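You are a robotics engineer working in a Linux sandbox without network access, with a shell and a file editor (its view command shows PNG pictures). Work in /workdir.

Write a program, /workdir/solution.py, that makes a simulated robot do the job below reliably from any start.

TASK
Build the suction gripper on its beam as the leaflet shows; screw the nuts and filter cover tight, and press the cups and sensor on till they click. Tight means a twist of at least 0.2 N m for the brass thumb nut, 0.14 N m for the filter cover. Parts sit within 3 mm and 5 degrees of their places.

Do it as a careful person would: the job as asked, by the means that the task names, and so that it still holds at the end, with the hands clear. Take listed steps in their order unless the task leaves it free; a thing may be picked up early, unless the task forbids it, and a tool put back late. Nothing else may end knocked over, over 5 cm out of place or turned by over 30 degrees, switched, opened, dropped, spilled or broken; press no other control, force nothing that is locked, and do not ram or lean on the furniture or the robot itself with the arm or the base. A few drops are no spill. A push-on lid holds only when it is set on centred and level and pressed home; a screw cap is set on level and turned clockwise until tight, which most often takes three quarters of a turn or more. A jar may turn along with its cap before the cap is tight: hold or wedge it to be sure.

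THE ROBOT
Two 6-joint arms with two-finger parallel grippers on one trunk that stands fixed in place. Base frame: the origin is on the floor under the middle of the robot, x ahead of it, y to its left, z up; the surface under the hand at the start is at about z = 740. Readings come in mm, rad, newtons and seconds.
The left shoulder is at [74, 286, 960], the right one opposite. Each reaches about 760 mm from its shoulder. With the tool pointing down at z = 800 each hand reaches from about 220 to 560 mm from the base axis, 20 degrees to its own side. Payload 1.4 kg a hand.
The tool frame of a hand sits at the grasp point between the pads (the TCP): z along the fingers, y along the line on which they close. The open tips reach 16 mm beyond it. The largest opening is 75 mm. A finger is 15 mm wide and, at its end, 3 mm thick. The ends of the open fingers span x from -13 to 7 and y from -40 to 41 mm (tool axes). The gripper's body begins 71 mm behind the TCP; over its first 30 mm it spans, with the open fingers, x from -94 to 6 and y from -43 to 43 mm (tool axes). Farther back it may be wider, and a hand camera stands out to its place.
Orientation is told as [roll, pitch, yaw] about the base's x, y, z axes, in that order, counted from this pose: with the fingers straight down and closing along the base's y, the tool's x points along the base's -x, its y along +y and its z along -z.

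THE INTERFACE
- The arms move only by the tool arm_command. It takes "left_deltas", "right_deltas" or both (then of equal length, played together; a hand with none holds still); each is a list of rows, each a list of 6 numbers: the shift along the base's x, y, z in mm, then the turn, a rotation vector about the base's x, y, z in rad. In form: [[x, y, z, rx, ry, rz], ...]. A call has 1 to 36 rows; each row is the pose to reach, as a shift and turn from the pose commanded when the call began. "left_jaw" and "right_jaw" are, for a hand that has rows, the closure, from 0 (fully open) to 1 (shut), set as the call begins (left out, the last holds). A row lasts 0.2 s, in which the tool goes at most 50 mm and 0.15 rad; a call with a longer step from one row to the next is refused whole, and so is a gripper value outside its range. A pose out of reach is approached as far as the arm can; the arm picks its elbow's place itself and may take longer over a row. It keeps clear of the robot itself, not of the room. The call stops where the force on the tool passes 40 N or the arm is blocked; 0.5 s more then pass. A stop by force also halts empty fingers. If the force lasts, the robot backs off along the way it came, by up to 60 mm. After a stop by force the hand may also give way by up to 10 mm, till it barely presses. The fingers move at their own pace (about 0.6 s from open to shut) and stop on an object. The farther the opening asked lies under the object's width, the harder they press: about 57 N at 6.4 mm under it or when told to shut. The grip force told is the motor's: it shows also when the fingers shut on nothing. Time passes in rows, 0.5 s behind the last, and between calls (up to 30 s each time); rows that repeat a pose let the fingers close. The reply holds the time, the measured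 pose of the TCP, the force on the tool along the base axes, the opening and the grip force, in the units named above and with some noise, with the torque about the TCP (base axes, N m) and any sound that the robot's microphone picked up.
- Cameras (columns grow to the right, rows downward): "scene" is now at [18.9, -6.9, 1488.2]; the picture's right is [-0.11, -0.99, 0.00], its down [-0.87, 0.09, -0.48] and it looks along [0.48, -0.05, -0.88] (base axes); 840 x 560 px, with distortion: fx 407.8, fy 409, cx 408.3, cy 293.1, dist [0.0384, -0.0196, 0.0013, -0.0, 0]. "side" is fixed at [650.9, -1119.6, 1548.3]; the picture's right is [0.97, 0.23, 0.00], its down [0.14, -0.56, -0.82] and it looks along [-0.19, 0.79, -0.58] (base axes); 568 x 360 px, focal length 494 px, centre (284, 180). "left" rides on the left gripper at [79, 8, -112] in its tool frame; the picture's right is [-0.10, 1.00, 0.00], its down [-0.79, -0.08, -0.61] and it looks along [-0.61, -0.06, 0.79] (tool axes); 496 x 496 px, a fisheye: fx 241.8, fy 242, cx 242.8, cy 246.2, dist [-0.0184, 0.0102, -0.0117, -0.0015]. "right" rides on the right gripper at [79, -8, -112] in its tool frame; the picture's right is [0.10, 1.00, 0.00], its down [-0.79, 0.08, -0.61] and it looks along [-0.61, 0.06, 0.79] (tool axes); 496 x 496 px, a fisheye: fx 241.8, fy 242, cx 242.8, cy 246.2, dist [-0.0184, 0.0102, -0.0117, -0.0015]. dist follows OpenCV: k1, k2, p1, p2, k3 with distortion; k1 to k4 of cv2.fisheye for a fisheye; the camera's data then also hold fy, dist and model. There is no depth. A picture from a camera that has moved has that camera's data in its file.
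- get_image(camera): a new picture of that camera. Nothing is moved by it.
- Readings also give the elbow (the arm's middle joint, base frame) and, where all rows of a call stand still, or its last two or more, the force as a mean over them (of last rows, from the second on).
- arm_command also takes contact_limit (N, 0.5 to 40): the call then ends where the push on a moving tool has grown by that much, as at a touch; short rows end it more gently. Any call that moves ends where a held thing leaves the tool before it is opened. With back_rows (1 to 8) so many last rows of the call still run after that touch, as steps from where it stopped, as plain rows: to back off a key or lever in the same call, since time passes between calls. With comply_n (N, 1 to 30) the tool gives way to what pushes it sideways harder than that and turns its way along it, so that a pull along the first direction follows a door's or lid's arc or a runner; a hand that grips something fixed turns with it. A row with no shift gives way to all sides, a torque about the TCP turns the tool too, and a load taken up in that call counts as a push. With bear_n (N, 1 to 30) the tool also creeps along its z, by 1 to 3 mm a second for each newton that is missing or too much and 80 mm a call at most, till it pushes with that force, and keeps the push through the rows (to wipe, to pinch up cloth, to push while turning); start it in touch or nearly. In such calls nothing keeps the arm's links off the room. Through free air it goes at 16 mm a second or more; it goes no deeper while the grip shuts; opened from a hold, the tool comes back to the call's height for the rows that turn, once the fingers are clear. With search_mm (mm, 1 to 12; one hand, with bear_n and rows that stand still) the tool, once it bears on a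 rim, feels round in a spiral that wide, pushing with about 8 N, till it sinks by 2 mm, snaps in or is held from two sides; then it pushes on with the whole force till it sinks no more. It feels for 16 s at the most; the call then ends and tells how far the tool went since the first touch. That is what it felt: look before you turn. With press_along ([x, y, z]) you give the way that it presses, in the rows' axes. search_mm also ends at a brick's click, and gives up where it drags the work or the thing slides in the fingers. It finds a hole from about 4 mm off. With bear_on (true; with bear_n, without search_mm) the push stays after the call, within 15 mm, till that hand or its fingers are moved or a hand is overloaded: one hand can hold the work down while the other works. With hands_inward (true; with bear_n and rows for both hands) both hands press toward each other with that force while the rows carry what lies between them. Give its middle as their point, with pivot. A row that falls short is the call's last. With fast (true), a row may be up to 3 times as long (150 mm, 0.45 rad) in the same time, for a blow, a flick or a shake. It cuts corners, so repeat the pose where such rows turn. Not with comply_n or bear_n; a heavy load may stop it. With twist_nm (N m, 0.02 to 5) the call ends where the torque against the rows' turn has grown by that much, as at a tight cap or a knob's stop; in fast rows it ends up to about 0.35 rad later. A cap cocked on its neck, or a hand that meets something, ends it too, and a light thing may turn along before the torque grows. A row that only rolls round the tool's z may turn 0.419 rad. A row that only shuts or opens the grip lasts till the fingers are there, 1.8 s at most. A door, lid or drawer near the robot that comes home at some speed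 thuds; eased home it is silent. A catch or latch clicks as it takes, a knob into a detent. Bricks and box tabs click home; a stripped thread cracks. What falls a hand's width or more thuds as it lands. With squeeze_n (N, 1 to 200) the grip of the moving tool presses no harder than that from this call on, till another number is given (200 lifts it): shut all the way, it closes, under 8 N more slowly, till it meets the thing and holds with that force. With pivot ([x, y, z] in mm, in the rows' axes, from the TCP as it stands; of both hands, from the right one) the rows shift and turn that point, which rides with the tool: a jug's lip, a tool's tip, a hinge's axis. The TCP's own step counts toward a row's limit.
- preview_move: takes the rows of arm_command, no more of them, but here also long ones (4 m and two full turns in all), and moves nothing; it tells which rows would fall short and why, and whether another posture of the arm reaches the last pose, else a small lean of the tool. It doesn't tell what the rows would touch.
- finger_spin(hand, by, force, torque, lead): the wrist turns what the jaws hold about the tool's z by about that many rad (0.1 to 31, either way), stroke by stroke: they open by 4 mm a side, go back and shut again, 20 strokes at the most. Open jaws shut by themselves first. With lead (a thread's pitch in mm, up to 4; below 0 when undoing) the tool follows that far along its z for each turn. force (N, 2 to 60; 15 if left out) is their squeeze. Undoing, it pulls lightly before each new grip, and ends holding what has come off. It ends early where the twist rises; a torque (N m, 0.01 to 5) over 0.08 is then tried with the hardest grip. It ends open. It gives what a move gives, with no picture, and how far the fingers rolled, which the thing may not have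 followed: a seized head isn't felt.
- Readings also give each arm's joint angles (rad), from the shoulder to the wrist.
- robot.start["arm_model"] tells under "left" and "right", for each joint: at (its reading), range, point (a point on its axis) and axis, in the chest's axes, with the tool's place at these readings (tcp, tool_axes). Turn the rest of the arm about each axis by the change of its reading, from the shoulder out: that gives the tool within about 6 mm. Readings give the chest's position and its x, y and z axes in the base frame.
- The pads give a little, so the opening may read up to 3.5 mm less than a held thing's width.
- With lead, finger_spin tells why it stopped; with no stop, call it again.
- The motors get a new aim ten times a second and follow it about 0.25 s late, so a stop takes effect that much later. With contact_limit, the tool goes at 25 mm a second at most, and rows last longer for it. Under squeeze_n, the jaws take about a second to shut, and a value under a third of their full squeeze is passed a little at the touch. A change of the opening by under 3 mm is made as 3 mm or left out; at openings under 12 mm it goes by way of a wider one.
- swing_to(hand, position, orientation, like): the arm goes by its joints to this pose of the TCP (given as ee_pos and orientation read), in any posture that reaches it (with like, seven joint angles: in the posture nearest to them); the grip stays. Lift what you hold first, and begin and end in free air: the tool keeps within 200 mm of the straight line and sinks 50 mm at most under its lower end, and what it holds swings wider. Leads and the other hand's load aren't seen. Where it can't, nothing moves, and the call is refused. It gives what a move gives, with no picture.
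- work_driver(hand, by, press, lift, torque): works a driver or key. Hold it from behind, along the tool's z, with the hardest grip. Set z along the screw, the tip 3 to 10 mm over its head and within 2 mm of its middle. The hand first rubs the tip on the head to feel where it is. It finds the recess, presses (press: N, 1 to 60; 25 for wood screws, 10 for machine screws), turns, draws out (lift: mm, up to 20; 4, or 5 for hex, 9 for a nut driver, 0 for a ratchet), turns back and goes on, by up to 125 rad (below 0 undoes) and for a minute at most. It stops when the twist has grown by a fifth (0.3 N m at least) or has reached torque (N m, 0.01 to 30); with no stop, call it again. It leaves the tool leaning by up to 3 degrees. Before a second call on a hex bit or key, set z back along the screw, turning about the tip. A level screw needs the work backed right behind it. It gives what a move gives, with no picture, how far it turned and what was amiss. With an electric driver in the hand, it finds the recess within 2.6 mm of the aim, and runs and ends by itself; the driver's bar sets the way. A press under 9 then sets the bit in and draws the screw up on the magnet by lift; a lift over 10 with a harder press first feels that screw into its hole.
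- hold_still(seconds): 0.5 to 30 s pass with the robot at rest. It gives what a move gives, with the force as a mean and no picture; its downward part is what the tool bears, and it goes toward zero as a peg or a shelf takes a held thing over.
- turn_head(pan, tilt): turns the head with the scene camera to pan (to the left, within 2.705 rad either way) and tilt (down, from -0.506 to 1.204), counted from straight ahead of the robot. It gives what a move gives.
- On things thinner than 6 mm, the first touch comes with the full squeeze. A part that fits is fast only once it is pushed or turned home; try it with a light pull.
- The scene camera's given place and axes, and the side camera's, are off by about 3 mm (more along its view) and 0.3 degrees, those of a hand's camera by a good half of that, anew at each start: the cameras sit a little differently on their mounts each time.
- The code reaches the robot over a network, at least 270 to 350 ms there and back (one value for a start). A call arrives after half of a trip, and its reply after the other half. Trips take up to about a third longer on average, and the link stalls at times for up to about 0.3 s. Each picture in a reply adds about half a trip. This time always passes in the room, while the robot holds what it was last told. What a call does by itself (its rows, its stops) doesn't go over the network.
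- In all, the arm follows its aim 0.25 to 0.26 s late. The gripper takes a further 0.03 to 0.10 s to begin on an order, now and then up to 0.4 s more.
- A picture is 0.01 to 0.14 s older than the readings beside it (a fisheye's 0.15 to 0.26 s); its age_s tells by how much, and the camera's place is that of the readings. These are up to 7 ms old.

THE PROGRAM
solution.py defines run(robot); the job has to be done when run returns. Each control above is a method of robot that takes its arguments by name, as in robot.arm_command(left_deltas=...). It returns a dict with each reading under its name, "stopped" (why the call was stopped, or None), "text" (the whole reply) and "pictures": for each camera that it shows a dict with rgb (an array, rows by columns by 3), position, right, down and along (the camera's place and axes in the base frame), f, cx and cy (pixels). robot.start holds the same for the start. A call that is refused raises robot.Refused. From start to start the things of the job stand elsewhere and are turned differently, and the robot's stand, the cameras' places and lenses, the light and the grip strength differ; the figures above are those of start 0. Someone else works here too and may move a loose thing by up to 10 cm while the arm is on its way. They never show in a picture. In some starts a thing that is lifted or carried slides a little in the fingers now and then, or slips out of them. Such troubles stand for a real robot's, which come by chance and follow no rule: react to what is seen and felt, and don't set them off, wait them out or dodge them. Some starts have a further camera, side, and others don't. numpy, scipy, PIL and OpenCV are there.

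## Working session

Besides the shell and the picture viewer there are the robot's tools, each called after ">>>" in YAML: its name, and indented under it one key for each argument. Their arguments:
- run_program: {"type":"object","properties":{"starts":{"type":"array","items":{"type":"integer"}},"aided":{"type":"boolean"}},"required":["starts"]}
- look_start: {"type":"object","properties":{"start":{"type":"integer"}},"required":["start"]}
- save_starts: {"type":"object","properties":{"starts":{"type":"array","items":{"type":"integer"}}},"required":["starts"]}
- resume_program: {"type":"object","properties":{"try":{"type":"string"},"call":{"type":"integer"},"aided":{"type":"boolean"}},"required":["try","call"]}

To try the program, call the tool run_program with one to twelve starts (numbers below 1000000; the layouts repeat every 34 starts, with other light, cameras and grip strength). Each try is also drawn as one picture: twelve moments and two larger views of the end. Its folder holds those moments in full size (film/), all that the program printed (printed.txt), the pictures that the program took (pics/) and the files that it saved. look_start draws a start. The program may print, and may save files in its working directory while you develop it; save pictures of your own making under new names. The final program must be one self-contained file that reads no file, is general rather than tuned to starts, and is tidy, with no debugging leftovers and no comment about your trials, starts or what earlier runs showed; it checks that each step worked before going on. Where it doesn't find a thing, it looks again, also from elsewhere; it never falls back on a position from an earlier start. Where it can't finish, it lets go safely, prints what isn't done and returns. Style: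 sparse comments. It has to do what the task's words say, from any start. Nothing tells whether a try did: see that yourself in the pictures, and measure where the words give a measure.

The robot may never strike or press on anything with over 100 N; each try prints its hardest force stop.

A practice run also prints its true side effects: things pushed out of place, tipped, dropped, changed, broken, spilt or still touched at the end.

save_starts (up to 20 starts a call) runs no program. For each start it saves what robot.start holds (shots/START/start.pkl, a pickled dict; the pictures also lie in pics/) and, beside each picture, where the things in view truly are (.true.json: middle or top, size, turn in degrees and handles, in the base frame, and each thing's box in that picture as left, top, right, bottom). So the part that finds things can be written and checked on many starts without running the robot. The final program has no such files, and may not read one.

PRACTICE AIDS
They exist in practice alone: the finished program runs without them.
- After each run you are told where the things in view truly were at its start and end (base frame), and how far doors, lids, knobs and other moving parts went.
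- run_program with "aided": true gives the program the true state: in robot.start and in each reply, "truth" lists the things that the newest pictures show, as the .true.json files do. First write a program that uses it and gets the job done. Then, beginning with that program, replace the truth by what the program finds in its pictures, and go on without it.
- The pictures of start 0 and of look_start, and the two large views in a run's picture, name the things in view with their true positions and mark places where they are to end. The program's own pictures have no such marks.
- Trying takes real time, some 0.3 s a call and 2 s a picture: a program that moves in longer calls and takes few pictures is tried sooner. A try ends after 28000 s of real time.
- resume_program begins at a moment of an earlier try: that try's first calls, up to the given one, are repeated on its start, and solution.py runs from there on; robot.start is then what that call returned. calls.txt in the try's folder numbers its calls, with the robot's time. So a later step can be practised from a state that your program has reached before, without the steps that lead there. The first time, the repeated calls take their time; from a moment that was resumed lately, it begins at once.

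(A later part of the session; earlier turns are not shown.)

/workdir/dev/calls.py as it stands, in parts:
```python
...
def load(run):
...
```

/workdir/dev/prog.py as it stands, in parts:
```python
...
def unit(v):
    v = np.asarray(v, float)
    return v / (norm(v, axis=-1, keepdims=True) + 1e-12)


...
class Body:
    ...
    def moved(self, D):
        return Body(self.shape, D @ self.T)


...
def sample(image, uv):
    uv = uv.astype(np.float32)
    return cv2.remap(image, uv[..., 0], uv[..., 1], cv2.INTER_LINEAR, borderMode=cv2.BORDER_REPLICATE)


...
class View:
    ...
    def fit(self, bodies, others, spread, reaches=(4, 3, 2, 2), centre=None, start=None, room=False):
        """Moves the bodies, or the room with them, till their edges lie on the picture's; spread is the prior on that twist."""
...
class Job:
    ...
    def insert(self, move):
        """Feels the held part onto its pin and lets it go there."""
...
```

View /workdir/tmp/a.png

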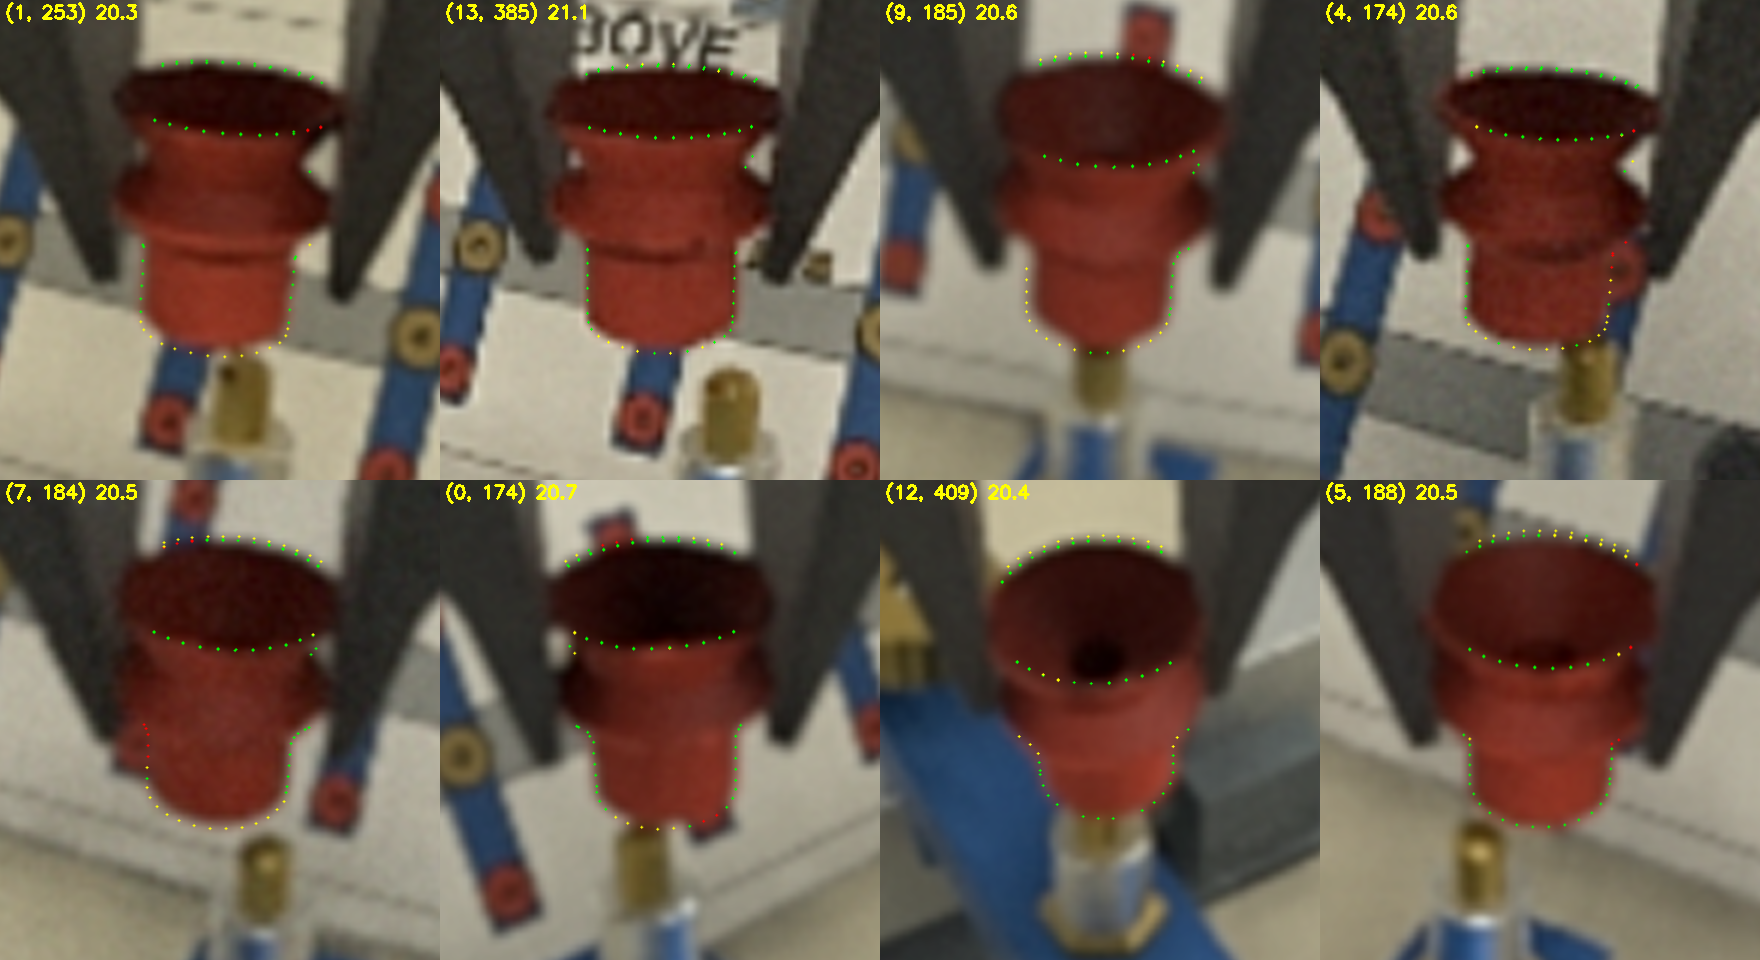

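```bash
cd /workdir; cat > tmp/h3.py <<'E'
import sys,glob;sys.path.insert(0,'/workdir/dev')
import prog
from prog import *
D=pickle.load(open('/workdir/tmp/held.pkl','rb'))
def run(gam,mode):
    m0=prog.match
    def match(image,uv,n,g,reach):
        s=np.arange(-4,4.05,.25);line=uv[:,None]+s[None,:,None]*n[:,None];al=(n@[[0,-1],[1,0]])[:,None]
        c=sum(sample(image,line+k*al) for k in(-1,0,1))/3
        off,q=m0(image,uv,n,g,reach)
        if reach>2: return off,q
        line=uv[:,None]+(off[:,None]+s)[:,:,None]*n[:,None]
        lin=(np.maximum(image,0)/180)**gam
        c=sum(sample(lin,line+k*al) for k in(-1,0,1))/3
        a,b=c[:,4:8].mean(1),c[:,-8:-4].mean(1)
        if mode=='step': w=b-a
        elif mode=='hue': w=g
        else:
            red=np.where((a[:,0]/a.sum(1)>b[:,0]/b.sum(1))[:,None],a,b);r=unit(red);w=(b-a)-r*((b-a)*r).sum(1,keepdims=True)+.05*(b-a)
        v=np.einsum('nsc,nc->ns',c-a[:,None],w)/np.maximum(((b-a)*w).sum(1),1e-6)[:,None]
        k=np.clip((v[:,8:-8]<.5).sum(1)+7,0,len(s)-2);i=np.arange(len(v))
        e=s[k]+.25*np.clip((.5-v[i,k])/np.maximum(v[i,k+1]-v[i,k],1e-3),0,1)
        return off+e,q*(abs(e)<1.5)
    if mode: prog.match=match
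    out=[]
    for k,L in D.items():
        R=[]
        for i,v,b,o,c,op in L[:5]:
            ray=unit(b.centre-v.eye);f=v.fit([b],o,[5,5,5,.03,.03,1e-4],(4,3,3,2,2),b.centre);m=b.moved(f.D)
            R.append((m.centre-c)@ray)
        out.append(np.mean(R))
    prog.match=m0;out=np.array(out)
    print(gam,mode,out.round(1),'mean',out.mean().round(2),'sd',out.std().round(2))
print(list(D))
run(1,None)
for mode in('hue','step','blind'):
    for g in(1,1.6,2.2): run(g,mode)
E
python3 tmp/h3.py
```

```text
[(0, 174), (0, 515), (12, 228), (12, 409), (4, 174), (5, 188), (5, 359), (5, 451), (7, 184), (7, 362), (9, 185), (9, 355), (9, 532), (9, 734), (9, 884), (13, 385), (13, 664), (1, 206), (1, 253), (1, 430)]
1 None [ 0.5  1.   0.9 -1.4  2.7 -0.1  1.7  0.9  2.3  2.6  3.8  2.5  2.4  2.3  4.2  2.4  1.9  3.2  4.   5.4] mean 2.16 sd 1.54
1 hue [ 0.6  0.8  1.2 -1.6  2.6  0.   2.   1.1  2.2  2.5  3.7  2.3  2.2  2.1  4.   2.5  2.1  3.4  4.1  5.4] mean 2.16 sd 1.53
1.6 hue [-0.6 -0.7  0.2 -2.1  1.2 -0.4  1.9  0.6  1.1  1.3  2.   1.4  1.1  1.   2.8  2.   1.4  2.8  3.   4.9] mean 1.24 sd 1.53
2.2 hue [-1.7 -2.1 -1.1 -2.7  0.2 -1.3  1.4 -0.1 -0.2 -0.   0.6  0.2 -0.4 -0.3  1.3  1.5  0.6  2.6  2.3  4. ] mean 0.23 sd 1.6
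1 step [ 0.3  1.2  1.1 -1.3  2.3  0.   2.1  1.   2.5  2.5  3.5  2.4  2.   2.1  4.1  2.4  1.5  3.   3.7  5.2] mean 2.09 sd 1.46
1.6 step [-1.  -0.5 -0.  -2.2  1.4 -0.9  1.5  0.4  1.2  1.2  2.   1.1  0.6  0.7  2.7  2.2  0.8  2.6  3.   4.6] mean 1.06 sd 1.53
2.2 step [-1.7 -1.6 -0.7 -2.8  0.6 -1.6  1.2 -0.1  0.2  0.3  1.1  0.2 -0.4 -0.2  1.6  2.1  0.3  2.3  2.4  4.3] mean 0.37 sd 1.63
1 blind [ 0.5  1.2  1.2 -0.4  2.3  0.2  2.1  1.1  2.8  2.8  3.7  2.5  2.3  2.3  4.4  2.2  1.5  3.   3.8  5.7] mean 2.26 sd 1.42
1.6 blind [-0.9 -0.4 -0.2 -2.1  1.1 -0.9  1.3  0.3  1.2  1.2  1.9  0.9  0.5  0.6  2.6  1.7  0.5  2.   2.6  4.5] mean 0.93 sd 1.44
2.2 blind [-1.9 -1.5 -1.  -3.1  0.4 -1.7  0.8 -0.2  0.1  0.1  0.7 -0.1 -0.7 -0.6  1.4  1.3  0.   1.4  1.8  3.8] mean 0.06 sd 1.49
```

```bash
cd /workdir; grep -l cup exp/*.py | xargs ls -ltr | awk '{print $9,$5}'; for f in 13 14 15 16; do echo "--- e$f"; tail -n +2 exp/e$f.py | cut -c1-220 | head -40; done
```

```text
exp/e12.py 1028
exp/e13.py 1545
exp/e14.py 1908
exp/common.py 10754
exp/e15.py 1724
exp/e16.py 1283
exp/e17.py 1473
exp/e18.py 2767
--- e13
def run(robot):
    robot=TAP[0]=Tap(robot);j=setup(robot);save(j)
    sv=View(robot.start['pictures']['scene'])
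    def add(kind,uv,z):
        b=Body(SHAPES[kind],pose(None,np.r_[sv.on_level(np.array(uv,float),z)[:2],740]));b.kind=kind;j.parts.append(b);return b
    cover=add('cover',(568,303),765);sensor=add('sensor',(600,326),755)
    spot=lambda y:Body(BEAM,j.beam.T@pose(None,(0,y,50)))
    jobs=[('right',cover,'cover',45),('right',sensor,'sensor',30),('right',nearest(j,'filter',(0,0)),'filter',30),('right',nearest(j,'cross arm',(405,-115)),'arm',50),('right',spot(-198),'seat',25),
          ('left',spot(198),'pins',15),('left',nearest(j,'cup',(402,167)),'cup',25),('left',nearest(j,'cross arm',(340,307)),'arm2',50),('left',nearest(j,'nut',(296,233)),'nut',20)]
    last=None
    for h,b,tag,up in jobs:
        a=j.arms[h]
        if last and last is not a: park(last)
        last=a;n=0
        for dh,ln,back in((0,15,0),(70,25,0),(-70,25,0),(35,45,0),(-35,45,0),(110,20,0),(-110,20,0),(0,-10,0),(0,38,0),(0,50,0)):
            T=tool_pose(b.p+UP*(up+20),az(a,b.p)+rad(dh),rad(ln))
            cam=apply(T,[95,0,-122])
            if a.slack(T)<.08 or a.slack(raised(T,50))<.05 or (cam[0]<195 and cam[2]<910) or cam[2]<825: continue
            try: travel(a,T,z=T[2,3]+40,opening=75)
            except Trouble as e: note(e);continue
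            v=look(j,a,tag);snap(f'{tag}_{n}',v,[b if b.shape is not BEAM else j.beam],[j.beam]+j.parts);n+=1
            if n==6: break
    park(a)
--- e14
def run(robot):
    robot=TAP[0]=Tap(robot);j=setup(robot);save(j)
    a=j.arms['left'];b=nearest(j,'cross arm',(310,76))
    hold=pick2(j,a,b,19,rad(20),22,squeeze_n=200)
    seat=lambda:j.beam.T@pose(rz(np.pi/2),(0,138,BEAM_TOP-BAR_FOOT))
    hold,goal=aim2(j,a,b,hold,seat,STUD_TOP-BEAM_TOP)
    st=probe(j,a,b,hold,goal(0),seat,STUD_TOP-BEAM_TOP,angles=(.2,-.2,.1,0),drop=2.5)
    for dz in(10,0):
        push(a,goal(dz),(a.tool@hold)[:3,3],4,rows=2);st(f'down {dz}');note('yaw',np.degrees(yaw_of(a.tool)-yaw_of(goal(0))))
    press(a,(a.tool@hold)[:3,3],(8,),st)
    a.grip(0);a.grip(40);a.glide(raised(a.tool,30),speed=80,free=False);b.T=seat()
    v=look(j,a,'open');refit(j,v,b,[1,1,3,.02,.02,.05],(5,3,2,2),'placed');note('err',deg(gap(seat(),b.T)),true_of(robot,b))
    parent=b;parent.T=pose(rz(yaw_of(b.T)),seat()[:3,3]);save(j)
    for xy,h,sq,side in(((402,167),14,4,1),((359,77),12,8,-1)):
        b=nearest(j,'cup',xy)
        hold=pick2(j,a,b,h,rad(20),22,squeeze_n=sq,rows=9)
        s=side*np.sign(parent.T[0,1])
        seat=lambda:pose(None,apply(parent.T,[0,s*NIPPLE_Y,NIPPLE_FOOT]))
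        hold,goal=aim2(j,a,b,hold,seat,8,parent)
        j.held=(b,hold,parent,s);save(j)
        try: st=probe(j,a,b,hold,goal(0),seat,8,drop=1.5,offs=((0,0),(-2,0),(2,0)))
        except Trouble: note('no entry');return
        v=look(j,a,'in',(b,hold));snap('in',v,[b,parent],j.parts);note(true_of(robot,b))
        a.grip(0,rows=4,squeeze_n=200);st('hard')
        press(a,(a.tool@hold)[:3,3],(5,8,11,14,17,20,24),st)
        v=look(j,a,'pressed',(b,hold));snap('pressed',v,[b,parent],j.parts)
        a.grip(0);st('relaxed');a.grip(40);b.T=seat()
        v=look(j,a,'open');refit(j,v,b,[1,1,3,.02,.02,1e-4],(5,3,2,2),'cup');note('cup height',b.p-seat()[:3,3],true_of(robot,b))
        a.glide(raised(a.tool,50),speed=80,free=False)
    park(a);save(j)
--- e15
def run(robot):
    robot=TAP[0]=Tap(robot);j=load(robot,'024_start0/ck209.pkl')
    a=j.arms['left'];r=robot.swing_to(hand='left',position=(np.array(a.reply['left_ee_pos'])+[0,0,30]).tolist(),orientation=list(a.reply['left_orientation']));a.take(r);a.reset_aim(3)
    a.doubt=a.doubt+np.diag(ERROR_SPREAD*.15)**2
    bx,by=j.beam.p[:2];g=1
    for p,hd,ln in(((bx-120,g*200,960),0,10),((bx-40,by+g*170,890),-g*.9,25),((bx-30,by+g*170,890),g*.6,25),((bx,by+g*60,890),-g*.5,38)):
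        a.glide(tool_pose(p,hd,rad(ln)),opening=75);look(j,a,'cal')
    parent=nearest(j,'cross arm',(493,116));parent.T=j.beam.T@pose(rz(np.pi/2),(0,138,BEAM_TOP-BAR_FOOT));save(j)
    b=nearest(j,'cup',(402,167));b.T[2,3]=740
    hold=pick2(j,a,b,12,rad(20),22,squeeze_n=200)
    s=np.sign(parent.T[0,1])
    seat=lambda:pose(None,apply(parent.T,[0,s*NIPPLE_Y,NIPPLE_FOOT]))
    hold,goal=aim2(j,a,b,hold,seat,8,parent)
    j.held=(b,hold,parent,s);save(j)
    T0=goal(0);R=rz(yaw_of(T0))
    def st(tag): note(tag,((a.tool@hold)[:3,3]-seat()[:3,3])@R,'tilt',np.degrees((a.tool@hold)[:2,2]),'F',a.force@R,a.opening)
    for off in(3,2,1,0,-1,-2):
        T=shifted(T0,R@[off+.6,0,9.7]);a.glide(raised(T,1),speed=60)
        a.settle(T,(.3,.3,.8,.02),hold[:3,3],tries=5);note('==',off);st('hover')
        dip(a,(a.tool@hold)[:3,3],4,3);st(' dip')
        v=look(j,a,'on',(b,hold));snap('on',v,[b,parent],j.parts);note(true_of(robot,b),true_of(robot,parent))
        twirl(a,shifted(T0,R@[off,0,7]),(a.tool@hold)[:3,3],1,3,[.2,-.2,0]);st(' twirl')
        a.glide(raised(a.tool,8),speed=30,free=False)
    v=look(j,a,'end',(b,hold));refit2(j,v,b,cov_ray(v,b.p,.05,1.5,[.1,.1,1e-4]),(5,3,2,2),'held')
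--- e16
def run(robot):
    robot=TAP[0]=Tap(robot);j=load(robot,'028_start0/ck235.pkl')
    a=j.arms['left'];b,hold,parent,s=j.held
    seat=lambda:pose(None,apply(parent.T,[0,s*NIPPLE_Y,NIPPLE_FOOT]))
    T0=pose(rz(az(a,seat()[:3,3])-yaw_of(inv(hold))),seat()[:3,3])@inv(hold);R=rz(yaw_of(T0))
    def st(tag): note(tag,((a.tool@hold)[:3,3]-seat()[:3,3])@R,'tilt',np.degrees((a.tool@hold)[:2,2]),'F',a.force@R,a.opening)
    T=shifted(T0,R@[.6,.6,9.7]);a.settle(T,(.3,.3,.8,.02),hold[:3,3],tries=5);st('hover')
    twirl(a,shifted(T0,R@[0,.6,7]),(a.tool@hold)[:3,3],2.5,3,[.2,-.2,0]);st(' twirl')
    p=(a.tool@hold)[:3,3];c=a.rest_command()
    for F in(6,9,12,15,18,21,24,28):
        r=a.send([c+a.effort(p,[0,0,-F])]*4);st(f'press {F}')
        v=look(j,a,'on',(b,hold));snap('on',v,[b,parent],j.parts);note(true_of(robot,b),true_of(robot,parent))
        if 'sound' in r['text'] or 'click' in r['text']: text(r);break
    for F in(12,6,0): r=a.send([c+a.effort(p,[0,0,-F])]*2);st(f'ease {F}')
    a.grip(0);st('relaxed');a.grip(40);b.T=seat();b.squash=1
    v=look(j,a,'open');refit(j,v,b,[1,1,3,.02,.02,1e-4],(5,3,2,2),'cup');note('cup height',b.p-seat()[:3,3],true_of(robot,b))
    a.glide(raised(a.tool,50),speed=80,free=False);save(j)
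```

```bash
cd /workdir; for r in 027 028 029 030 031 032; do echo "--- $r"; cut -c1-170 runs/${r}_start0/log.txt | grep -v -E "look|nudge|!" | grep -E "==|twirl|dip|hover|press|closed|entry|open|squeeze" | head -34; done
```

```text
--- 027
  26   63.2 closed 21.4 56.7 [-0.55 -0.04 -0.18 -0.21 -0.26  0.06]
  27   65.6 opening 21.4
  36   82.0 hover [ 0.5  -0.36 26.04] tilt [-0.24 -0.52] F [ 1.3 -0.8 -1.8] 21.4
  37   86.7  twirl [-1.11 -0.51 24.57] tilt [0.27 0.17] F [ 3.81 -3.09  0.7 ] 21.4
  43   96.4 hover [-1.57 -0.11 24.56] tilt [0.01 0.2 ] F [-1.4 -0.  -1.3] 21.4
  44  101.1  twirl [-2.93  0.37 23.1 ] tilt [-0.02  0.26] F [ 4.31 -2.49  0.6 ] 21.4
  49  109.5 hover [ 2.37  0.1  26.47] tilt [-0.33  0.06] F [ 1.1  0.  -1.6] 21.4
  50  114.2  twirl [-1.42  0.51 14.49] tilt [ 0.7  -0.12] F [ 4.91 -3.19 -0.8 ] 21.4
  53  119.4 press 8 [-1.51  0.33  1.69] tilt [0.34 0.06] F [0.09 0.2  8.12] 21.4
  57  124.6 open left 0.78 [ 1.8   1.04  1.32 -0.08 -0.41  0.36]
  63  136.7 closed 17.2 7.2 [ 0.47  0.23  0.09 -0.02 -0.23 -0.09]
  64  139.3 opening 17.2
  71  150.1 hover [ 0.01  0.04 10.01] tilt [0.18 0.06] F [0.  0.  0.1] 17.2
  72  154.4  twirl [-0.75  0.33  7.07] tilt [0.54 0.63] F [ 6.15 -1.35  1.4 ] 17.2
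  77  163.7 hover [-1.41  0.04  9.7 ] tilt [-0.08  0.07] F [ 4.27 -0.88  0.  ] 17.2
  78  167.9  twirl [-4.17  0.42  5.52] tilt [0.73 0.5 ] F [4.37 0.01 1.7 ] 17.0
  81  171.8 press 5 [-6.22 -2.41  3.06] tilt [1.26 0.49] F [ 0.78 -0.02  2.37] 12.8
  82  173.4 press 8 [-6.81 -2.04  2.24] tilt [1.32 0.35] F [3.11 0.22 5.34] 12.8
  83  175.1 press 11 [-5.37 -2.04 -0.71] tilt [1.   0.47] F [1.6  0.44 6.93] 12.8
  84  176.8 press 14 [-5.82 -2.04 -2.23] tilt [1.16 0.41] F [ 0.31 -0.06  8.57] 12.8
  85  178.4 press 17 [-6.72 -1.66 -3.81] tilt [1.34 0.23] F [-0.56 -0.33 11.67] 12.8
  86  180.1 press 20 [-7.37 -1.66 -4.39] tilt [1.45 0.19] F [ 0.16 -0.15 15.09] 12.8
  87  181.7 press 24 [-12.93  -1.56  -8.72] tilt [ 2.72 -0.32] F [-2.01 -0.52 19.02] 13.1
  88  181.7 pressed left 0.0 [0. 0. 0. 0. 0. 0.]
  91  186.1 open left 0.72 [ 0.35 -0.23  0.55 -0.03 -0.13 -0.05]
    reply = self.send(commands + commands[-1:] * 2 + [goal + self.friction(goal)[1]], opening)
--- 028
 230  577.0 closed 12.9 56.6 [ 0.05  0.18 -0.89 -0.13  0.45  0.07]
 231  579.5 opening 12.9
 241  596.1 == 3
 241  596.1 hover [2.95 0.21 9.37] tilt [ 0.12 -0.22] F [-1.81  0.29  0.1 ] 12.9
 242  598.1  dip [2.83 0.21 6.87] tilt [ 0.33 -0.3 ] F [-6.47  0.41  4.04] 12.9
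 244  602.8  twirl [1.59 0.33 7.15] tilt [ 0.1  -0.41] F [3.87 0.78 2.9 ] 12.9
 248  609.6 == 2
 248  609.6 hover [ 2.84 -0.03  9.12] tilt [ 0.08 -0.33] F [-2.12 -0.03 -0.3 ] 12.9
 249  611.6  dip [ 4.22 -0.02  7.59] tilt [ 0.03 -0.31] F [-6.24  0.4   3.49] 12.9
 251  616.2  twirl [ 1.37 -0.22  7.4 ] tilt [-0.02 -0.32] F [5.12 0.28 1.7 ] 12.9
 255  623.3 == 1
 255  623.3 hover [1.23 0.   9.82] tilt [ 0.2 -0.5] F [ 1.19  0.54 -0.7 ] 12.9
 256  625.3  dip [0.41 0.05 7.58] tilt [ 0.49 -0.62] F [-4.01  0.12  3.47] 12.9
 258  629.9  twirl [ 1.15 -0.47  7.44] tilt [-0.19 -0.27] F [4.93 0.21 3.3 ] 12.8
 261  635.4 == 0
 261  635.4 hover [0.33 0.04 8.86] tilt [0.37 0.08] F [-1.22 -0.45  1.2 ] 12.8
 262  637.5  dip [0.98 0.05 7.72] tilt [0.38 0.07] F [-6.01  0.23  3.72] 12.8
 264  642.1  twirl [-0.2   1.12  6.32] tilt [-0.32 -0.27] F [4.17 0.25 2.5 ] 12.8
 267  647.4 == -1
 267  647.4 hover [-0.64 -0.07 10.21] tilt [-0.13 -0.04] F [0.73 0.91 0.3 ] 12.8
 268  649.5  dip [-0.06  0.04  7.63] tilt [-0.02 -0.12] F [-6.21  0.08  3.38] 12.8
 270  654.1  twirl [-1.13 -0.35  6.47] tilt [-0.11 -0.21] F [5.53 1.18 3.  ] 12.8
 276  663.9 == -2
 276  663.9 hover [-1.08  0.04  9.7 ] tilt [-0.1  -0.34] F [ 0.71  0.69 -0.1 ] 12.8
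 277  666.0  dip [-1.31  0.04  7.73] tilt [ 0.07 -0.4 ] F [-4.62  0.22  3.48] 12.8
 279  670.6  twirl [-0.19  0.38  7.43] tilt [-0.58 -0.17] F [5.32 0.89 3.3 ] 12.8
--- 029
 238  590.9 hover [0.74 0.4  9.98] tilt [-0.5  -0.23] F [-0.33 -0.55  0.  ] 12.9
 239  595.0  twirl [0.51 0.48 8.95] tilt [-0.34 -0.31] F [ 5.66 -0.05  4.3 ] 12.9
 240  596.6 press 6 [0.17 0.37 8.16] tilt [-0.17 -0.33] F [1.35 0.4  4.45] 12.9
 242  598.9 press 9 [-0.5   0.19  6.86] tilt [-0.1 -0.4] F [2.09 0.52 6.18] 12.9
 244  601.1 press 12 [0.69 0.13 6.31] tilt [-0.35 -0.34] F [0.71 0.73 7.93] 12.9
 246  603.3 press 15 [1.61 0.89 4.05] tilt [-0.55 -0.53] F [-0.57  0.15 11.  ] 12.9
 248  605.5 press 18 [2.17 1.22 3.49] tilt [-0.68 -0.6 ] F [-2.09  0.58 14.14] 12.9
 250  607.8 press 21 [2.58 1.13 3.55] tilt [-0.77 -0.56] F [-1.41  0.56 17.45] 12.9
 252  610.0 press 24 [1.3  1.07 1.77] tilt [-0.49 -0.66] F [-0.91  0.37 20.22] 12.9
 254  612.2 press 28 [0.34 1.1  0.88] tilt [-0.34 -0.72] F [-1.13  0.13 24.19] 12.9
 261  619.7 open left 0.0 [ 0.  0.  0.  0. -0. -0.]
--- 030
 244  598.2 hover left 0.67 [-0.26 -0.35 -0.09 -0.07  0.02  0.07]
 244  598.2 hover [ 1.1  -0.94 10.15] tilt [-0.64 -0.2 ] F [-0.55 -0.52  0.3 ] 20.4 2.2
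 248  603.2 hover left 0.7 [-0.03 -0.24  0.19 -0.04 -0.03  0.01]
 248  603.2 hover [ 0.63 -0.26 10.09] tilt [-0.71 -0.58] F [-1.4  -0.83  0.5 ] 20.4 0.5
 250  607.8 twirl left 0.68 [-0.18  0.15 -0.29 -0.01  0.05  0.08]
 250  607.8 twirl [-1.51 -0.27  3.57] tilt [ 0.12 -0.62] F [7.11 1.23 1.1 ] 21.1 4.9
 253  611.3 open left 0.69 [ 0.04  0.08  0.04 -0.01 -0.02  0.05]
 253  611.3 open [-1.51 -0.19  3.38] tilt [ 0.17 -0.62] F [-0.86  0.02 -0.38] 30.1 0.0
 255  613.9 open left 0.71 [ 0.23 -0.02  0.4  -0.04 -0.07  0.04]
--- 031
 261  625.4 dip [ 2.43  0.06 21.18] F [-4.6   0.14  3.21] 0.2
 262  626.8 press 6 [ 1.22  0.05 19.88] F [-0.74  0.28  4.21] 0.2
 264  628.9 press 9 [ 2.41  1.06 20.92] F [-0.49  0.18  5.35] 0.2
 266  630.9 press 12 [ 1.88  0.55 18.29] F [-2.76  0.55  8.21] 0.2
 268  632.9 press 15 [ 2.46  0.43 17.97] F [-1.13 -0.16 11.4 ] 0.2
 270  634.9 press 18 [ 1.75  0.34 16.81] F [-1.46 -0.3  14.18] 0.2
 272  636.9 press 21 [ 1.67  0.35 15.71] F [-0.05  0.64 17.33] 0.2
 274  639.0 press 24 [ 1.68  0.46 15.66] F [-2.23  0.52 20.43] 0.2
 276  641.0 press 28 [ 0.74  0.62 13.54] F [-2.01  0.17 24.08] 0.2
 283  649.9 open left 0.0 [ 0.  0.  0.  0.  0. -0.]
 300  686.8 closed 15.6 9.3 [ 0.34 -0.15  0.38  0.22 -0.86  0.01]
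 301  689.3 opening 15.6
 309  702.0 hover [ 0.48 -0.03 16.38] tilt [-0.07  0.64] F [ 1.71 -0.12 -1.1 ] 15.6
 310  705.3  twirl [ 0.99 -1.   13.5 ] tilt [-0.38  0.19] F [2.61 0.32 0.6 ] 15.6
 314  712.1 hover [-1.69  0.03 17.2 ] tilt [0.37 0.03] F [1.89 0.86 0.6 ] 15.6
 315  715.4  twirl [-4.16  0.01 14.3 ] tilt [0.59 0.07] F [2.33 0.47 4.5 ] 15.6
 319  722.2 hover [ 2.54 -0.03 16.97] tilt [-0.09  0.06] F [ 0.46 -0.8   0.6 ] 15.6
 320  725.4  twirl [ 0.78 -0.11  9.58] tilt [0.4  0.11] F [3.66 0.53 0.4 ] 15.6
 322  729.1 press 6 [ 0.14 -0.23 -0.87] tilt [0.31 0.02] F [0.78 0.05 5.97] 15.6
 323  730.8 press 10 [ 0.14 -0.23 -0.88] tilt [0.31 0.02] F [ 0.2  -0.15  7.68] 15.6
 324  732.4 press 14 [-0.98 -0.24 -2.27] tilt [0.53 0.06] F [ 1.41  0.1  10.93] 15.6
 328  738.0 open right 0.76 [ 0.62  0.22  1.13  0.06 -0.14 -0.06]
 336  752.7 closed 30.4 22.3 [ 0.36  0.6  -0.41  0.01  0.1   0.19]
 337  755.2 opening 30.4
 349  774.9 hover [0.86 0.16 8.37] tilt [-0.12 -0.05] F [ 0.84  0.15 -0.1 ] 30.4
 350  778.0  twirl [0.01 0.16 6.81] tilt [ 0.04 -0.02] F [2.9  0.26 4.3 ] 30.4
 352  781.9 hover [-1.8  -0.06  7.76] tilt [0.05 0.04] F [ 0.96 -0.28 -0.9 ] 30.4
 353  785.0  twirl [-2.63 -0.06  5.74] tilt [0.19 0.07] F [2.11 0.41 4.7 ] 30.4
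 360  796.1 hover [1.99 0.12 8.7 ] tilt [ 0.24 -0.22] F [1.42 1.05 0.  ] 30.4
 361  799.2  twirl [-0.57  0.8   5.29] tilt [ 0.42 -0.08] F [ 3.4  -0.34  4.6 ] 30.4
--- 032
 364  806.6 twirled [-0.31 -1.32  5.93] [-0.8 -1.4  1.1]
 367  809.5 open right 0.66 [-0.04  0.32  0.14 -0.07 -0.02  0.18]
 372  822.3 open right 0.76 [ 0.35  0.62  0.    0.02 -0.11  0.13]
 377  838.3 open right 0.73 [-0.4  -0.1  -0.62 -0.01  0.05 -0.05]
 382  855.3 open right 0.71 [ 0.94  0.02  0.7   0.04 -0.25 -0.07]
 387  870.0 open right 0.7 [ 0.27  0.33 -0.16  0.02 -0.09  0.02]
 392  885.4 open right 0.7 [ 0.08  0.21  0.11  0.04 -0.07 -0.04]
 397  900.8 open right 0.69 [ 0.22 -0.01 -0.01  0.   -0.07 -0.03]
 402  916.1 open right 0.71 [ 0.07  0.21 -0.19  0.04 -0.05 -0.04]
 407  932.1 open right 0.7 [ 0.89  0.21  0.6   0.06 -0.23 -0.07]
 419  953.2 open right 0.72 [ 0.32 -0.64 -0.1  -0.02 -0.05 -0.22]
 427  969.7 closed 33.3
 432  982.1 dip [-1.12 -0.49  4.47] [ 393.69 -327.57  741.17]
 436  987.7 open right 0.77 [ 0.81 -0.07  0.61  0.14 -0.15 -0.09]
```

```bash
cd /workdir; for r in 034_start0 034_start10 034_start7; do echo "--- $r"; awk '/=====.*cup/{f=1} f' runs/$r/log.txt | cut -c1-150 | grep -E "=====|twirl|hover|closed|TROUBLE" | head -24; done
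```

```text
--- 034_start0
 628 1828.0 =====   0.1 cup       at [ 543. -430.] tilt 0 right h((0, 0, 13), None, 0) o39 pick(-15,20) -> SEAT [ 550. -157.] (15,20)
 634 1840.3 closed 19.0 3.3 [([542.0, -432.0, 751.0], 1, -37.0, [740.0, 763.0])]
 644 1857.1 hover [0.6 0. ] [ 1.29  0.14 10.87] [-0.1   0.58] [([549.0, -160.0, 837.0], 1, -8.0, [825.0, 848.0])]
 645 1861.2 twirl cup [0.72 1.34 6.58] [5.12 0.18 0.8 ] 18.9
 657 1878.7 hover [-1.4  0. ] [-1.19  0.07  9.36] [-4.98 -0.22] [([543.0, -161.0, 835.0], 11, -19.0, [822.0, 849.0])]
 658 1882.9 twirl cup [-5.3   2.24 -1.46] [3.06 0.22 1.3 ] 21.6
 659 1882.9 TROUBLE Trouble('the cup is not in the fingers')
 725 2021.3 =====   0.1 cup       at [ 572. -244.] tilt 0 right h((0, 0, 13), None, 0) o39 pick(7,20) -> SEAT [ 550. -157.] (15,20)
 736 2041.8 closed 20.2 1.4 [([572.0, -248.0, 752.0], 1, 80.0, [740.0, 763.0])]
 745 2055.6 hover [-0.2  0. ] [ 0.34 -0.38  9.83] [-0.25 -0.18] [([550.0, -160.0, 834.0], 1, 87.0, [823.0, 846.0])]
 746 2059.7 twirl cup [-0.9  -0.68  2.72] [6.32 0.79 0.2 ] 20.7
 777 2110.9 TROUBLE Trouble('the cup did not click')
 811 2171.1 TROUBLE Trouble('the cup did not click')
 820 2189.1 TROUBLE Trouble('the right arm was stopped: stopped in row 5 (right hand): the held thing left the tool; the commanded pose is now the mea
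 849 2238.9 TROUBLE Trouble('the cup did not click')
 927 2392.5 =====   0.1 cup       at [402. 170.] tilt 0 left h((0, 0, 13), None, 0) o39 pick(-22,20) -> SEAT [549. 119.] (-22,20)
 934 2408.1 closed 20.2 1.2 [([401.0, 166.0, 752.0], 1, 134.0, [740.0, 763.0])]
 949 2431.7 hover [0.6 0. ] [-1.82 -0.16  8.97] [ 1.24 -0.18] [([546.0, 117.0, 835.0], 1, 134.0, [823.0, 847.0])]
 950 2435.8 twirl cup [-5.6  -0.46 -2.41] [4.6  0.39 0.6 ] 20.2
 983 2488.9 TROUBLE Trouble('the cup does not sit on its seat')
1049 2631.2 =====   0.1 cup       at [359.  80.] tilt 0 left h((0, 0, 13), None, 0) o39 pick(-38,20) -> SEAT [550. 119.] (-22,20)
1058 2648.3 closed 20.2 0.9 [([359.0, 76.0, 752.0], 1, 29.0, [740.0, 763.0])]
1064 2658.4 hover [0.6 0. ] [0.98 0.31 9.4 ] [-0.1  -0.22] [([548.0, 114.0, 836.0], 1, 44.0, [824.0, 847.0])]
1065 2662.4 twirl cup [-5.91 -0.08  0.09] [6.86 0.68 0.5 ] 20.2
--- 034_start10
  56  121.2 =====   3.1 cup       at [ 517. -166.] tilt 0 right h((0, 0, 13), None, 0) o39 pick(15,20) -> [ 560. -290.] (0,20)
  63  134.2 closed 20.4 0.7 [([516.0, -168.0, 752.0], 1, -88.0, [740.0, 763.0])]
  76  155.2 =====   0.6 cross arm at [314.  63.] tilt 0 right h((0, 0, 22), 0, 0) o38 pick(99,20) -> SEAT [ 446. -159.] (0,20)
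  80  164.6 TROUBLE Trouble('a part nearby has been moved')
  88  186.3 =====   0.6 cross arm at [312.  68.] tilt 0 right h((0, 0, 22), 0, 0) o38 pick(99,20) -> SEAT [ 446. -159.] (0,20)
  95  203.2 closed 21.2 55.8 [([310.0, 62.0, 764.0], 0, 9.0, [740.0, 787.0])]
 106  222.9 hover [0.6 0. ] [ 1.09  0.11 25.23] [-0.07  0.1 ] [([443.0, -162.0, 824.0], 0, -89.0, [800.0, 848.0])]
 107  227.5 twirl cross arm [-0.57  0.1  19.77] [-2.6  -1.79 -0.7 ] 21.2
 115  238.9 =====   0.6 cross arm at [247.  73.] tilt 0 left h((0, 0, 22), 0, 0) o38 pick(-88,20) -> SEAT [445. 117.] (0,20)
 122  256.1 closed 21.2 55.9 [([245.0, 72.0, 764.0], 0, 2.0, [740.0, 787.0])]
 135  277.7 hover [0.6 0. ] [ 0.98  0.06 25.88] [0.04 0.08] [([442.0, 114.0, 825.0], 1, 89.0, [801.0, 848.0])]
 136  282.3 twirl cross arm [-0.41  1.06 16.46] [ 3.69 -2.51 -2.9 ] 21.2
 144  293.5 =====   1.7 cross arm at [262. 262.] tilt 0 left h((0, 0, 22), 0, 0) o38 pick(-87,15) -> SEAT [445.  25.] (0,15)
 150  306.8 closed 21.2 56.4 [([262.0, 259.0, 764.0], 0, 2.0, [740.0, 787.0])]
 159  323.3 hover [0.6 0. ] [ 1.31  0.26 27.04] [-0.17 -0.33] [([443.0, 22.0, 825.0], 1, 90.0, [801.0, 849.0])]
 160  328.0 twirl cross arm [-0.88  1.   14.88] [ 4.19 -4.51 -1.4 ] 21.2
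 168  339.2 =====   0.1 nut       at [520. 350.] tilt 0 left h((0, 0, 13), None, 0) o42 pick(7,20) -> SEAT [445. -67.] (-45,20)
 176  354.4 closed 23.6 27.4 [([519.0, 350.0, 747.0], 0, 7.0, [740.0, 754.0])]
 190  377.8 hover [0.6 0. ] [ 0.87  0.31 14.56] [-0.12  0.15] [([444.0, -70.0, 817.0], 0, -45.0, [810.0, 824.0])]
 191  382.4 twirl nut [-0.48  0.28  9.19] [ 5.52 -0.14  0.1 ] 23.6
 277  697.3 =====   0.1 nut       at [515. 190.] tilt 0 left h((0, 0, 13), None, 0) o42 pick(-15,20) -> SEAT [445.  25.] (-38,20)
 285  715.0 closed 24.6 26.9 [([514.0, 186.0, 747.0], 0, -67.0, [740.0, 754.0])]
 291  724.6 hover [0.6 0. ] [ 0.82 -0.   14.  ] [0.01 0.07] [([444.0, 21.0, 816.0], 0, -89.0, [809.0, 823.0])]
 292  729.8 twirl nut [ 0.93 -0.4  12.3 ] [ 0.17 -0.88  3.2 ] 24.6
--- 034_start7
 473 1007.9 =====   4.3 cup       at [616. -19.] tilt 0 left h((0, 0, 13), None, 0) o39 pick(-30,40) -> [392.5 102.5] (-30,40)
 481 1023.7 closed 18.9 3.1 [([623.0, -18.0, 751.0], 0, -74.0, [740.0, 763.0])]
 552 1166.2 =====   1.8 cross arm at [431. 246.] tilt 0 left h((0, 0, 22), 0, 0) o38 pick(-88,25) -> SEAT [537.  22.] (0,25)
 564 1187.8 closed 21.4 55.5 [([436.0, 247.0, 764.0], 0, 2.0, [740.0, 787.0])]
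 565 1189.6 TROUBLE Trouble('the left arm was stopped: stopped in row 6 (left hand): the held thing left the tool; the commanded pose is now the measu
 568 1193.3 TROUBLE Trouble('the cross arm is not in the fingers')
 634 1337.2 =====   1.3 cross arm at [420. 245.] tilt 0 left h((0, 0, 22), 0, 0) o38 pick(-69,25) -> SEAT [537.  22.] (0,25)
 641 1350.8 closed 21.4 54.7 [([426.0, 246.0, 764.0], 0, 21.0, [740.0, 787.0])]
 654 1372.7 hover [1.4 0. ] [ 1.26  0.36 26.67] [ 0.45 -0.19] [([543.0, 24.0, 826.0], 0, 90.0, [802.0, 849.0])]
 655 1377.5 twirl cross arm [ 1.55  0.28 13.94] [ 6.89 -4.42 -0.3 ] 21.4
 722 1510.1 TROUBLE Trouble('no cross arm was found')
 782 1634.2 TROUBLE Trouble('no cross arm was found')
 842 1758.1 TROUBLE Trouble('no cross arm was found')
 902 1882.3 TROUBLE Trouble('no cross arm was found')
 962 2006.5 TROUBLE Trouble('no cross arm was found')
1022 2130.9 TROUBLE Trouble('no cross arm was found')
1082 2254.9 TROUBLE Trouble('no cross arm was found')
1142 2379.0 TROUBLE Trouble('no cross arm was found')
1202 2502.5 TROUBLE Trouble('no cross arm was found')
```

```bash
cd /workdir; for r in 035_start0 035_start12; do echo "--- $r"; awk '/=====.*cup/{f=1} f' runs/$r/log.txt | cut -c1-175 | grep -E "=====|TAP|closed|TROUBLE" | head -26; done
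```

```text
--- 035_start0
 165  434.0 =====   0.3 cup       at [359.  79.] tilt 0 left h((0, 0, 13), None, 0) o39 pick(-38,25) -> SEAT [549.  27.] (-30,25)
 178  457.1 closed 20.7 1.6 [([360.0, 77.0, 751.0], 1, 31.0, [740.0, 763.0])]
 191  475.9 TAP [0. 0.] [ 0.36 -0.16] [-0.32 -0.07  5.14] [2.18 0.55] [([549.0, 24.0, 830.0], 2, 42.0, [818.0, 842.0])]
 214  506.7 TAP [ 0.86 -0.27] [ 1.35 -0.53] [ 2.75 -0.8   8.36] [-0.54  1.44] [([550.0, 22.0, 833.0], 3, 40.0, [821.0, 845.0])]
 236  536.3 TAP [ 1.19 -0.31] [ 1.45 -0.3 ] [ 0.77 -0.    1.93] [ 0.43 -0.08] [([549.0, 24.0, 827.0], 0, 40.0, [815.0, 838.0])]
 254  559.7 TAP [ 0.98 -0.66] [ 1.75 -0.7 ] [ 2.83 -0.74  7.32] [0.95 0.31] [([550.0, 22.0, 833.0], 1, 41.0, [821.0, 844.0])]
 276  589.9 TAP [0.4  0.07] [ 2.21 -0.09] [ 4.15 -0.38  7.38] [0.21 0.1 ] [([551.0, 22.0, 833.0], 1, 42.0, [821.0, 844.0])]
 298  620.0 TAP [0.06 0.34] [ 1.62 -0.04] [ 0.65 -0.1   2.67] [ 1.36 -0.19] [([549.0, 23.0, 827.0], 2, 40.0, [816.0, 839.0])]
 315  643.0 TAP [-1.39 -0.21] [-1.1   0.07] [-0.73 -0.2   7.87] [ 0.2  -0.07] [([547.0, 24.0, 833.0], 1, 41.0, [822.0, 845.0])]
 337  672.9 TAP [-2.34 -0.52] [-0.77 -0.52] [ 0.49 -0.48  7.81] [1.22 0.43] [([548.0, 23.0, 833.0], 2, 42.0, [822.0, 845.0])]
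 359  703.1 TAP [-0.43 -0.13] [-0.71 -0.54] [ 1.32 -0.42  6.65] [-0.18 -0.07] [([548.0, 24.0, 832.0], 1, 41.0, [821.0, 844.0])]
 380  731.2 TAP [0. 0.] [ 1.74 -0.06] [ 5.1  -0.16  7.69] [ 0.49 -0.15] [([552.0, 22.0, 833.0], 2, 41.0, [821.0, 845.0])]
 402  763.3 TAP [0. 0.] [ 6.95 -0.35] [13.81 -0.08  0.14] [-0.13 -0.57] [([559.0, 17.0, 825.0], 1, 41.0, [814.0, 837.0])]
 424  795.5 TAP [0. 0.] [0.59 0.37] [3.24 0.48 7.58] [-0.69  0.23] [([550.0, 24.0, 833.0], 0, 42.0, [821.0, 844.0])]
 446  828.1 TAP [-0.25  0.  ] [4.06 1.39] [5.99 1.5  7.36] [-0.2   0.22] [([553.0, 23.0, 833.0], 1, 42.0, [821.0, 844.0])]
 468  861.3 TAP [-0.25  0.  ] [ 0.84 -0.47] [ 3.58 -0.35  7.96] [-0.07 -0.1 ] [([550.0, 23.0, 833.0], 1, 40.0, [821.0, 845.0])]
 490  893.0 TAP [-0.38  0.  ] [2.66 0.09] [ 2.04 -0.36  1.09] [-0.73 -0.35] [([549.0, 24.0, 826.0], 1, 41.0, [815.0, 838.0])]
 507  920.9 =====   0.1 cup       at [402. 170.] tilt 0 left h((0, 0, 13), None, 0) o39 pick(-22,20) -> SEAT [437.  27.] (-38,20)
 519  942.3 closed 20.2 1.6 [([401.0, 166.0, 751.0], 0, 133.0, [740.0, 763.0])]
 536  965.2 TAP [0. 0.] [-0.21  0.12] [-0.39  0.21  4.55] [-6.45  0.97] [([436.0, 25.0, 827.0], 7, 115.0, [814.0, 840.0])]
 554  990.8 TAP [ 0.72 -0.76] [ 0.39 -0.66] [-0.28 -0.58  5.3 ] [3.84 1.02] [([437.0, 23.0, 828.0], 6, 116.0, [816.0, 841.0])]
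 575 1018.2 TAP [ 0.03 -1.09] [ 0.24 -1.  ] [-0.57 -0.39  5.53] [4.87 1.09] [([437.0, 23.0, 828.0], 6, 115.0, [816.0, 841.0])]
 588 1034.8 TAP [ 1.41 -0.05] [ 1.17 -0.37] [ 1.7  -0.7   9.78] [3.93 1.05] [([438.0, 22.0, 833.0], 6, 115.0, [820.0, 845.0])]
 602 1051.8 TAP [-0.46 -0.38] [-0.77 -0.29] [-0.86 -0.42  5.57] [5.26 0.89] [([437.0, 24.0, 828.0], 5, 114.0, [816.0, 840.0])]
 614 1067.0 TAP [ 0.63 -1.2 ] [ 0.76 -1.4 ] [ 1.08 -0.97  8.66] [5.4  1.04] [([437.0, 22.0, 832.0], 9, 111.0, [819.0, 845.0])]
 633 1091.6 TAP [-1.67  0.05] [-2.02  0.13] [-2.66 -0.09 10.3 ] [6.89 0.4 ] [([435.0, 25.0, 834.0], 8, 108.0, [821.0, 847.0])]
--- 035_start12
 157  426.6 =====   0.1 cup       at [358. -47.] tilt 0 left h((0, 0, 13), None, 0) o39 pick(-52,20) -> SEAT [497. 169.] (-15,20)
 175  463.5 closed 21.6 0.1 [([359.0, -53.0, 751.0], 0, 163.0, [740.0, 763.0])]
 178  469.5 TROUBLE Trouble('the cup is not in the fingers')
 215  551.3 =====   0.1 cup       at [358. -50.] tilt 0 left h((0, 0, 13), None, 0) o39 pick(-52,20) -> SEAT [497. 169.] (-15,20)
 234  595.0 closed 21.0 1.2 [([359.0, -54.0, 752.0], 2, 163.0, [740.0, 763.0])]
 255  625.5 TAP [0. 0.] [0.91 0.4 ] [0.07 0.23 5.13] [0.46 0.15] [([499.0, 167.0, 829.0], 1, -159.0, [818.0, 841.0])]
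 265  638.9 TAP [ 0.83 -0.56] [ 0.63 -0.55] [ 0.51 -0.59  7.27] [0.7  0.71] [([499.0, 166.0, 833.0], 2, -158.0, [821.0, 844.0])]
 273  649.8 TAP [ 0.32 -0.68] [ 0.38 -0.33] [-0.65 -0.35  5.09] [0.99 0.75] [([499.0, 166.0, 828.0], 1, -158.0, [817.0, 840.0])]
 282  661.3 TAP [0.87 0.29] [1.11 0.2 ] [-0.18  0.14  5.25] [0.74 0.53] [([499.0, 166.0, 829.0], 1, -158.0, [817.0, 840.0])]
 291  673.6 TAP [-0.2  -0.82] [ 0.12 -0.72] [ 0.17 -0.92  7.67] [1.2  0.94] [([499.0, 165.0, 833.0], 2, -160.0, [821.0, 844.0])]
 307  694.5 TAP [ 1.33 -1.31] [ 1.42 -1.  ] [ 2.56 -1.28  8.11] [1.16 1.09] [([501.0, 164.0, 833.0], 2, -159.0, [821.0, 845.0])]
 319  709.8 TAP [2.56 0.22] [2.43 0.49] [3.46 0.48 8.34] [ 0.44 -0.23] [([503.0, 165.0, 833.0], 1, -161.0, [822.0, 845.0])]
 333  727.5 TAP [0.71 0.86] [1.08 0.47] [1.54 0.45 8.24] [ 1.86 -0.19] [([501.0, 166.0, 833.0], 3, -160.0, [821.0, 845.0])]
 352  753.0 TAP [-0.55  0.51] [-0.97  0.91] [0.29 0.58 7.23] [ 3.69 -0.27] [([500.0, 166.0, 832.0], 4, -161.0, [820.0, 845.0])]
 359  762.2 TAP [0. 0.] [0.28 0.14] [ 2.46 -0.34  8.54] [ 4.04 -0.02] [([502.0, 165.0, 833.0], 5, -160.0, [820.0, 845.0])]
 372  778.4 TAP [-0.62  0.  ] [-0.24 -0.26] [-0.28 -0.16  2.74] [ 6.1  -0.27] [([500.0, 166.0, 827.0], 7, -160.0, [814.0, 840.0])]
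 396  815.9 =====   0.1 cup       at [503.  45.] tilt 0 left h((0, 0, 13), None, 0) o39 pick(-22,15) -> SEAT [385. 169.] (-22,15)
 409  838.5 closed 20.4 1.0 [([504.0, 42.0, 752.0], 2, 151.0, [740.0, 764.0])]
 419  852.9 TAP [0. 0.] [0.1  0.36] [-1.78 -0.09  3.41] [ 2.54 -0.36] [([386.0, 166.0, 827.0], 2, 155.0, [815.0, 839.0])]
 438  878.0 TAP [-0.97 -0.16] [-1.32  0.  ] [ 2.5  -1.13  9.51] [ 3.65 -0.25] [([390.0, 165.0, 833.0], 3, 156.0, [821.0, 845.0])]
 460  909.2 TAP [1.4  0.27] [ 0.09 -0.95] [ 2.92 -0.79  9.32] [2.28 0.46] [([389.0, 165.0, 833.0], 5, 158.0, [820.0, 845.0])]
 474  928.3 TAP [0.27 0.73] [0.4  0.69] [1.34 0.6  9.22] [8.07 0.4 ] [([389.0, 165.0, 833.0], 8, 158.0, [820.0, 845.0])]
 480  935.8 TAP [-1.89  0.69] [-2.07  0.8 ] [0.82 0.73 8.28] [9.17 0.2 ] [([388.0, 166.0, 830.0], 9, 158.0, [817.0, 843.0])]
 499  961.2 TAP [-0.99 -0.32] [-1.36 -0.33] [-1.15 -0.26  5.07] [11.32  0.39] [([388.0, 165.0, 828.0], 9, 158.0, [816.0, 841.0])]
 521  990.8 TAP [-0.51  0.76] [-0.28  0.78] [1.2  0.79 7.87] [19.02  0.31] [([391.0, 165.0, 831.0], 20, 158.0, [817.0, 845.0])]
 539 1014.5 TAP [-1.42 -0.24] [-1.84 -1.65] [-0.12 -0.07  6.52] [21.91  0.47] [([390.0, 164.0, 829.0], 22, 158.0, [815.0, 844.0])]
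```

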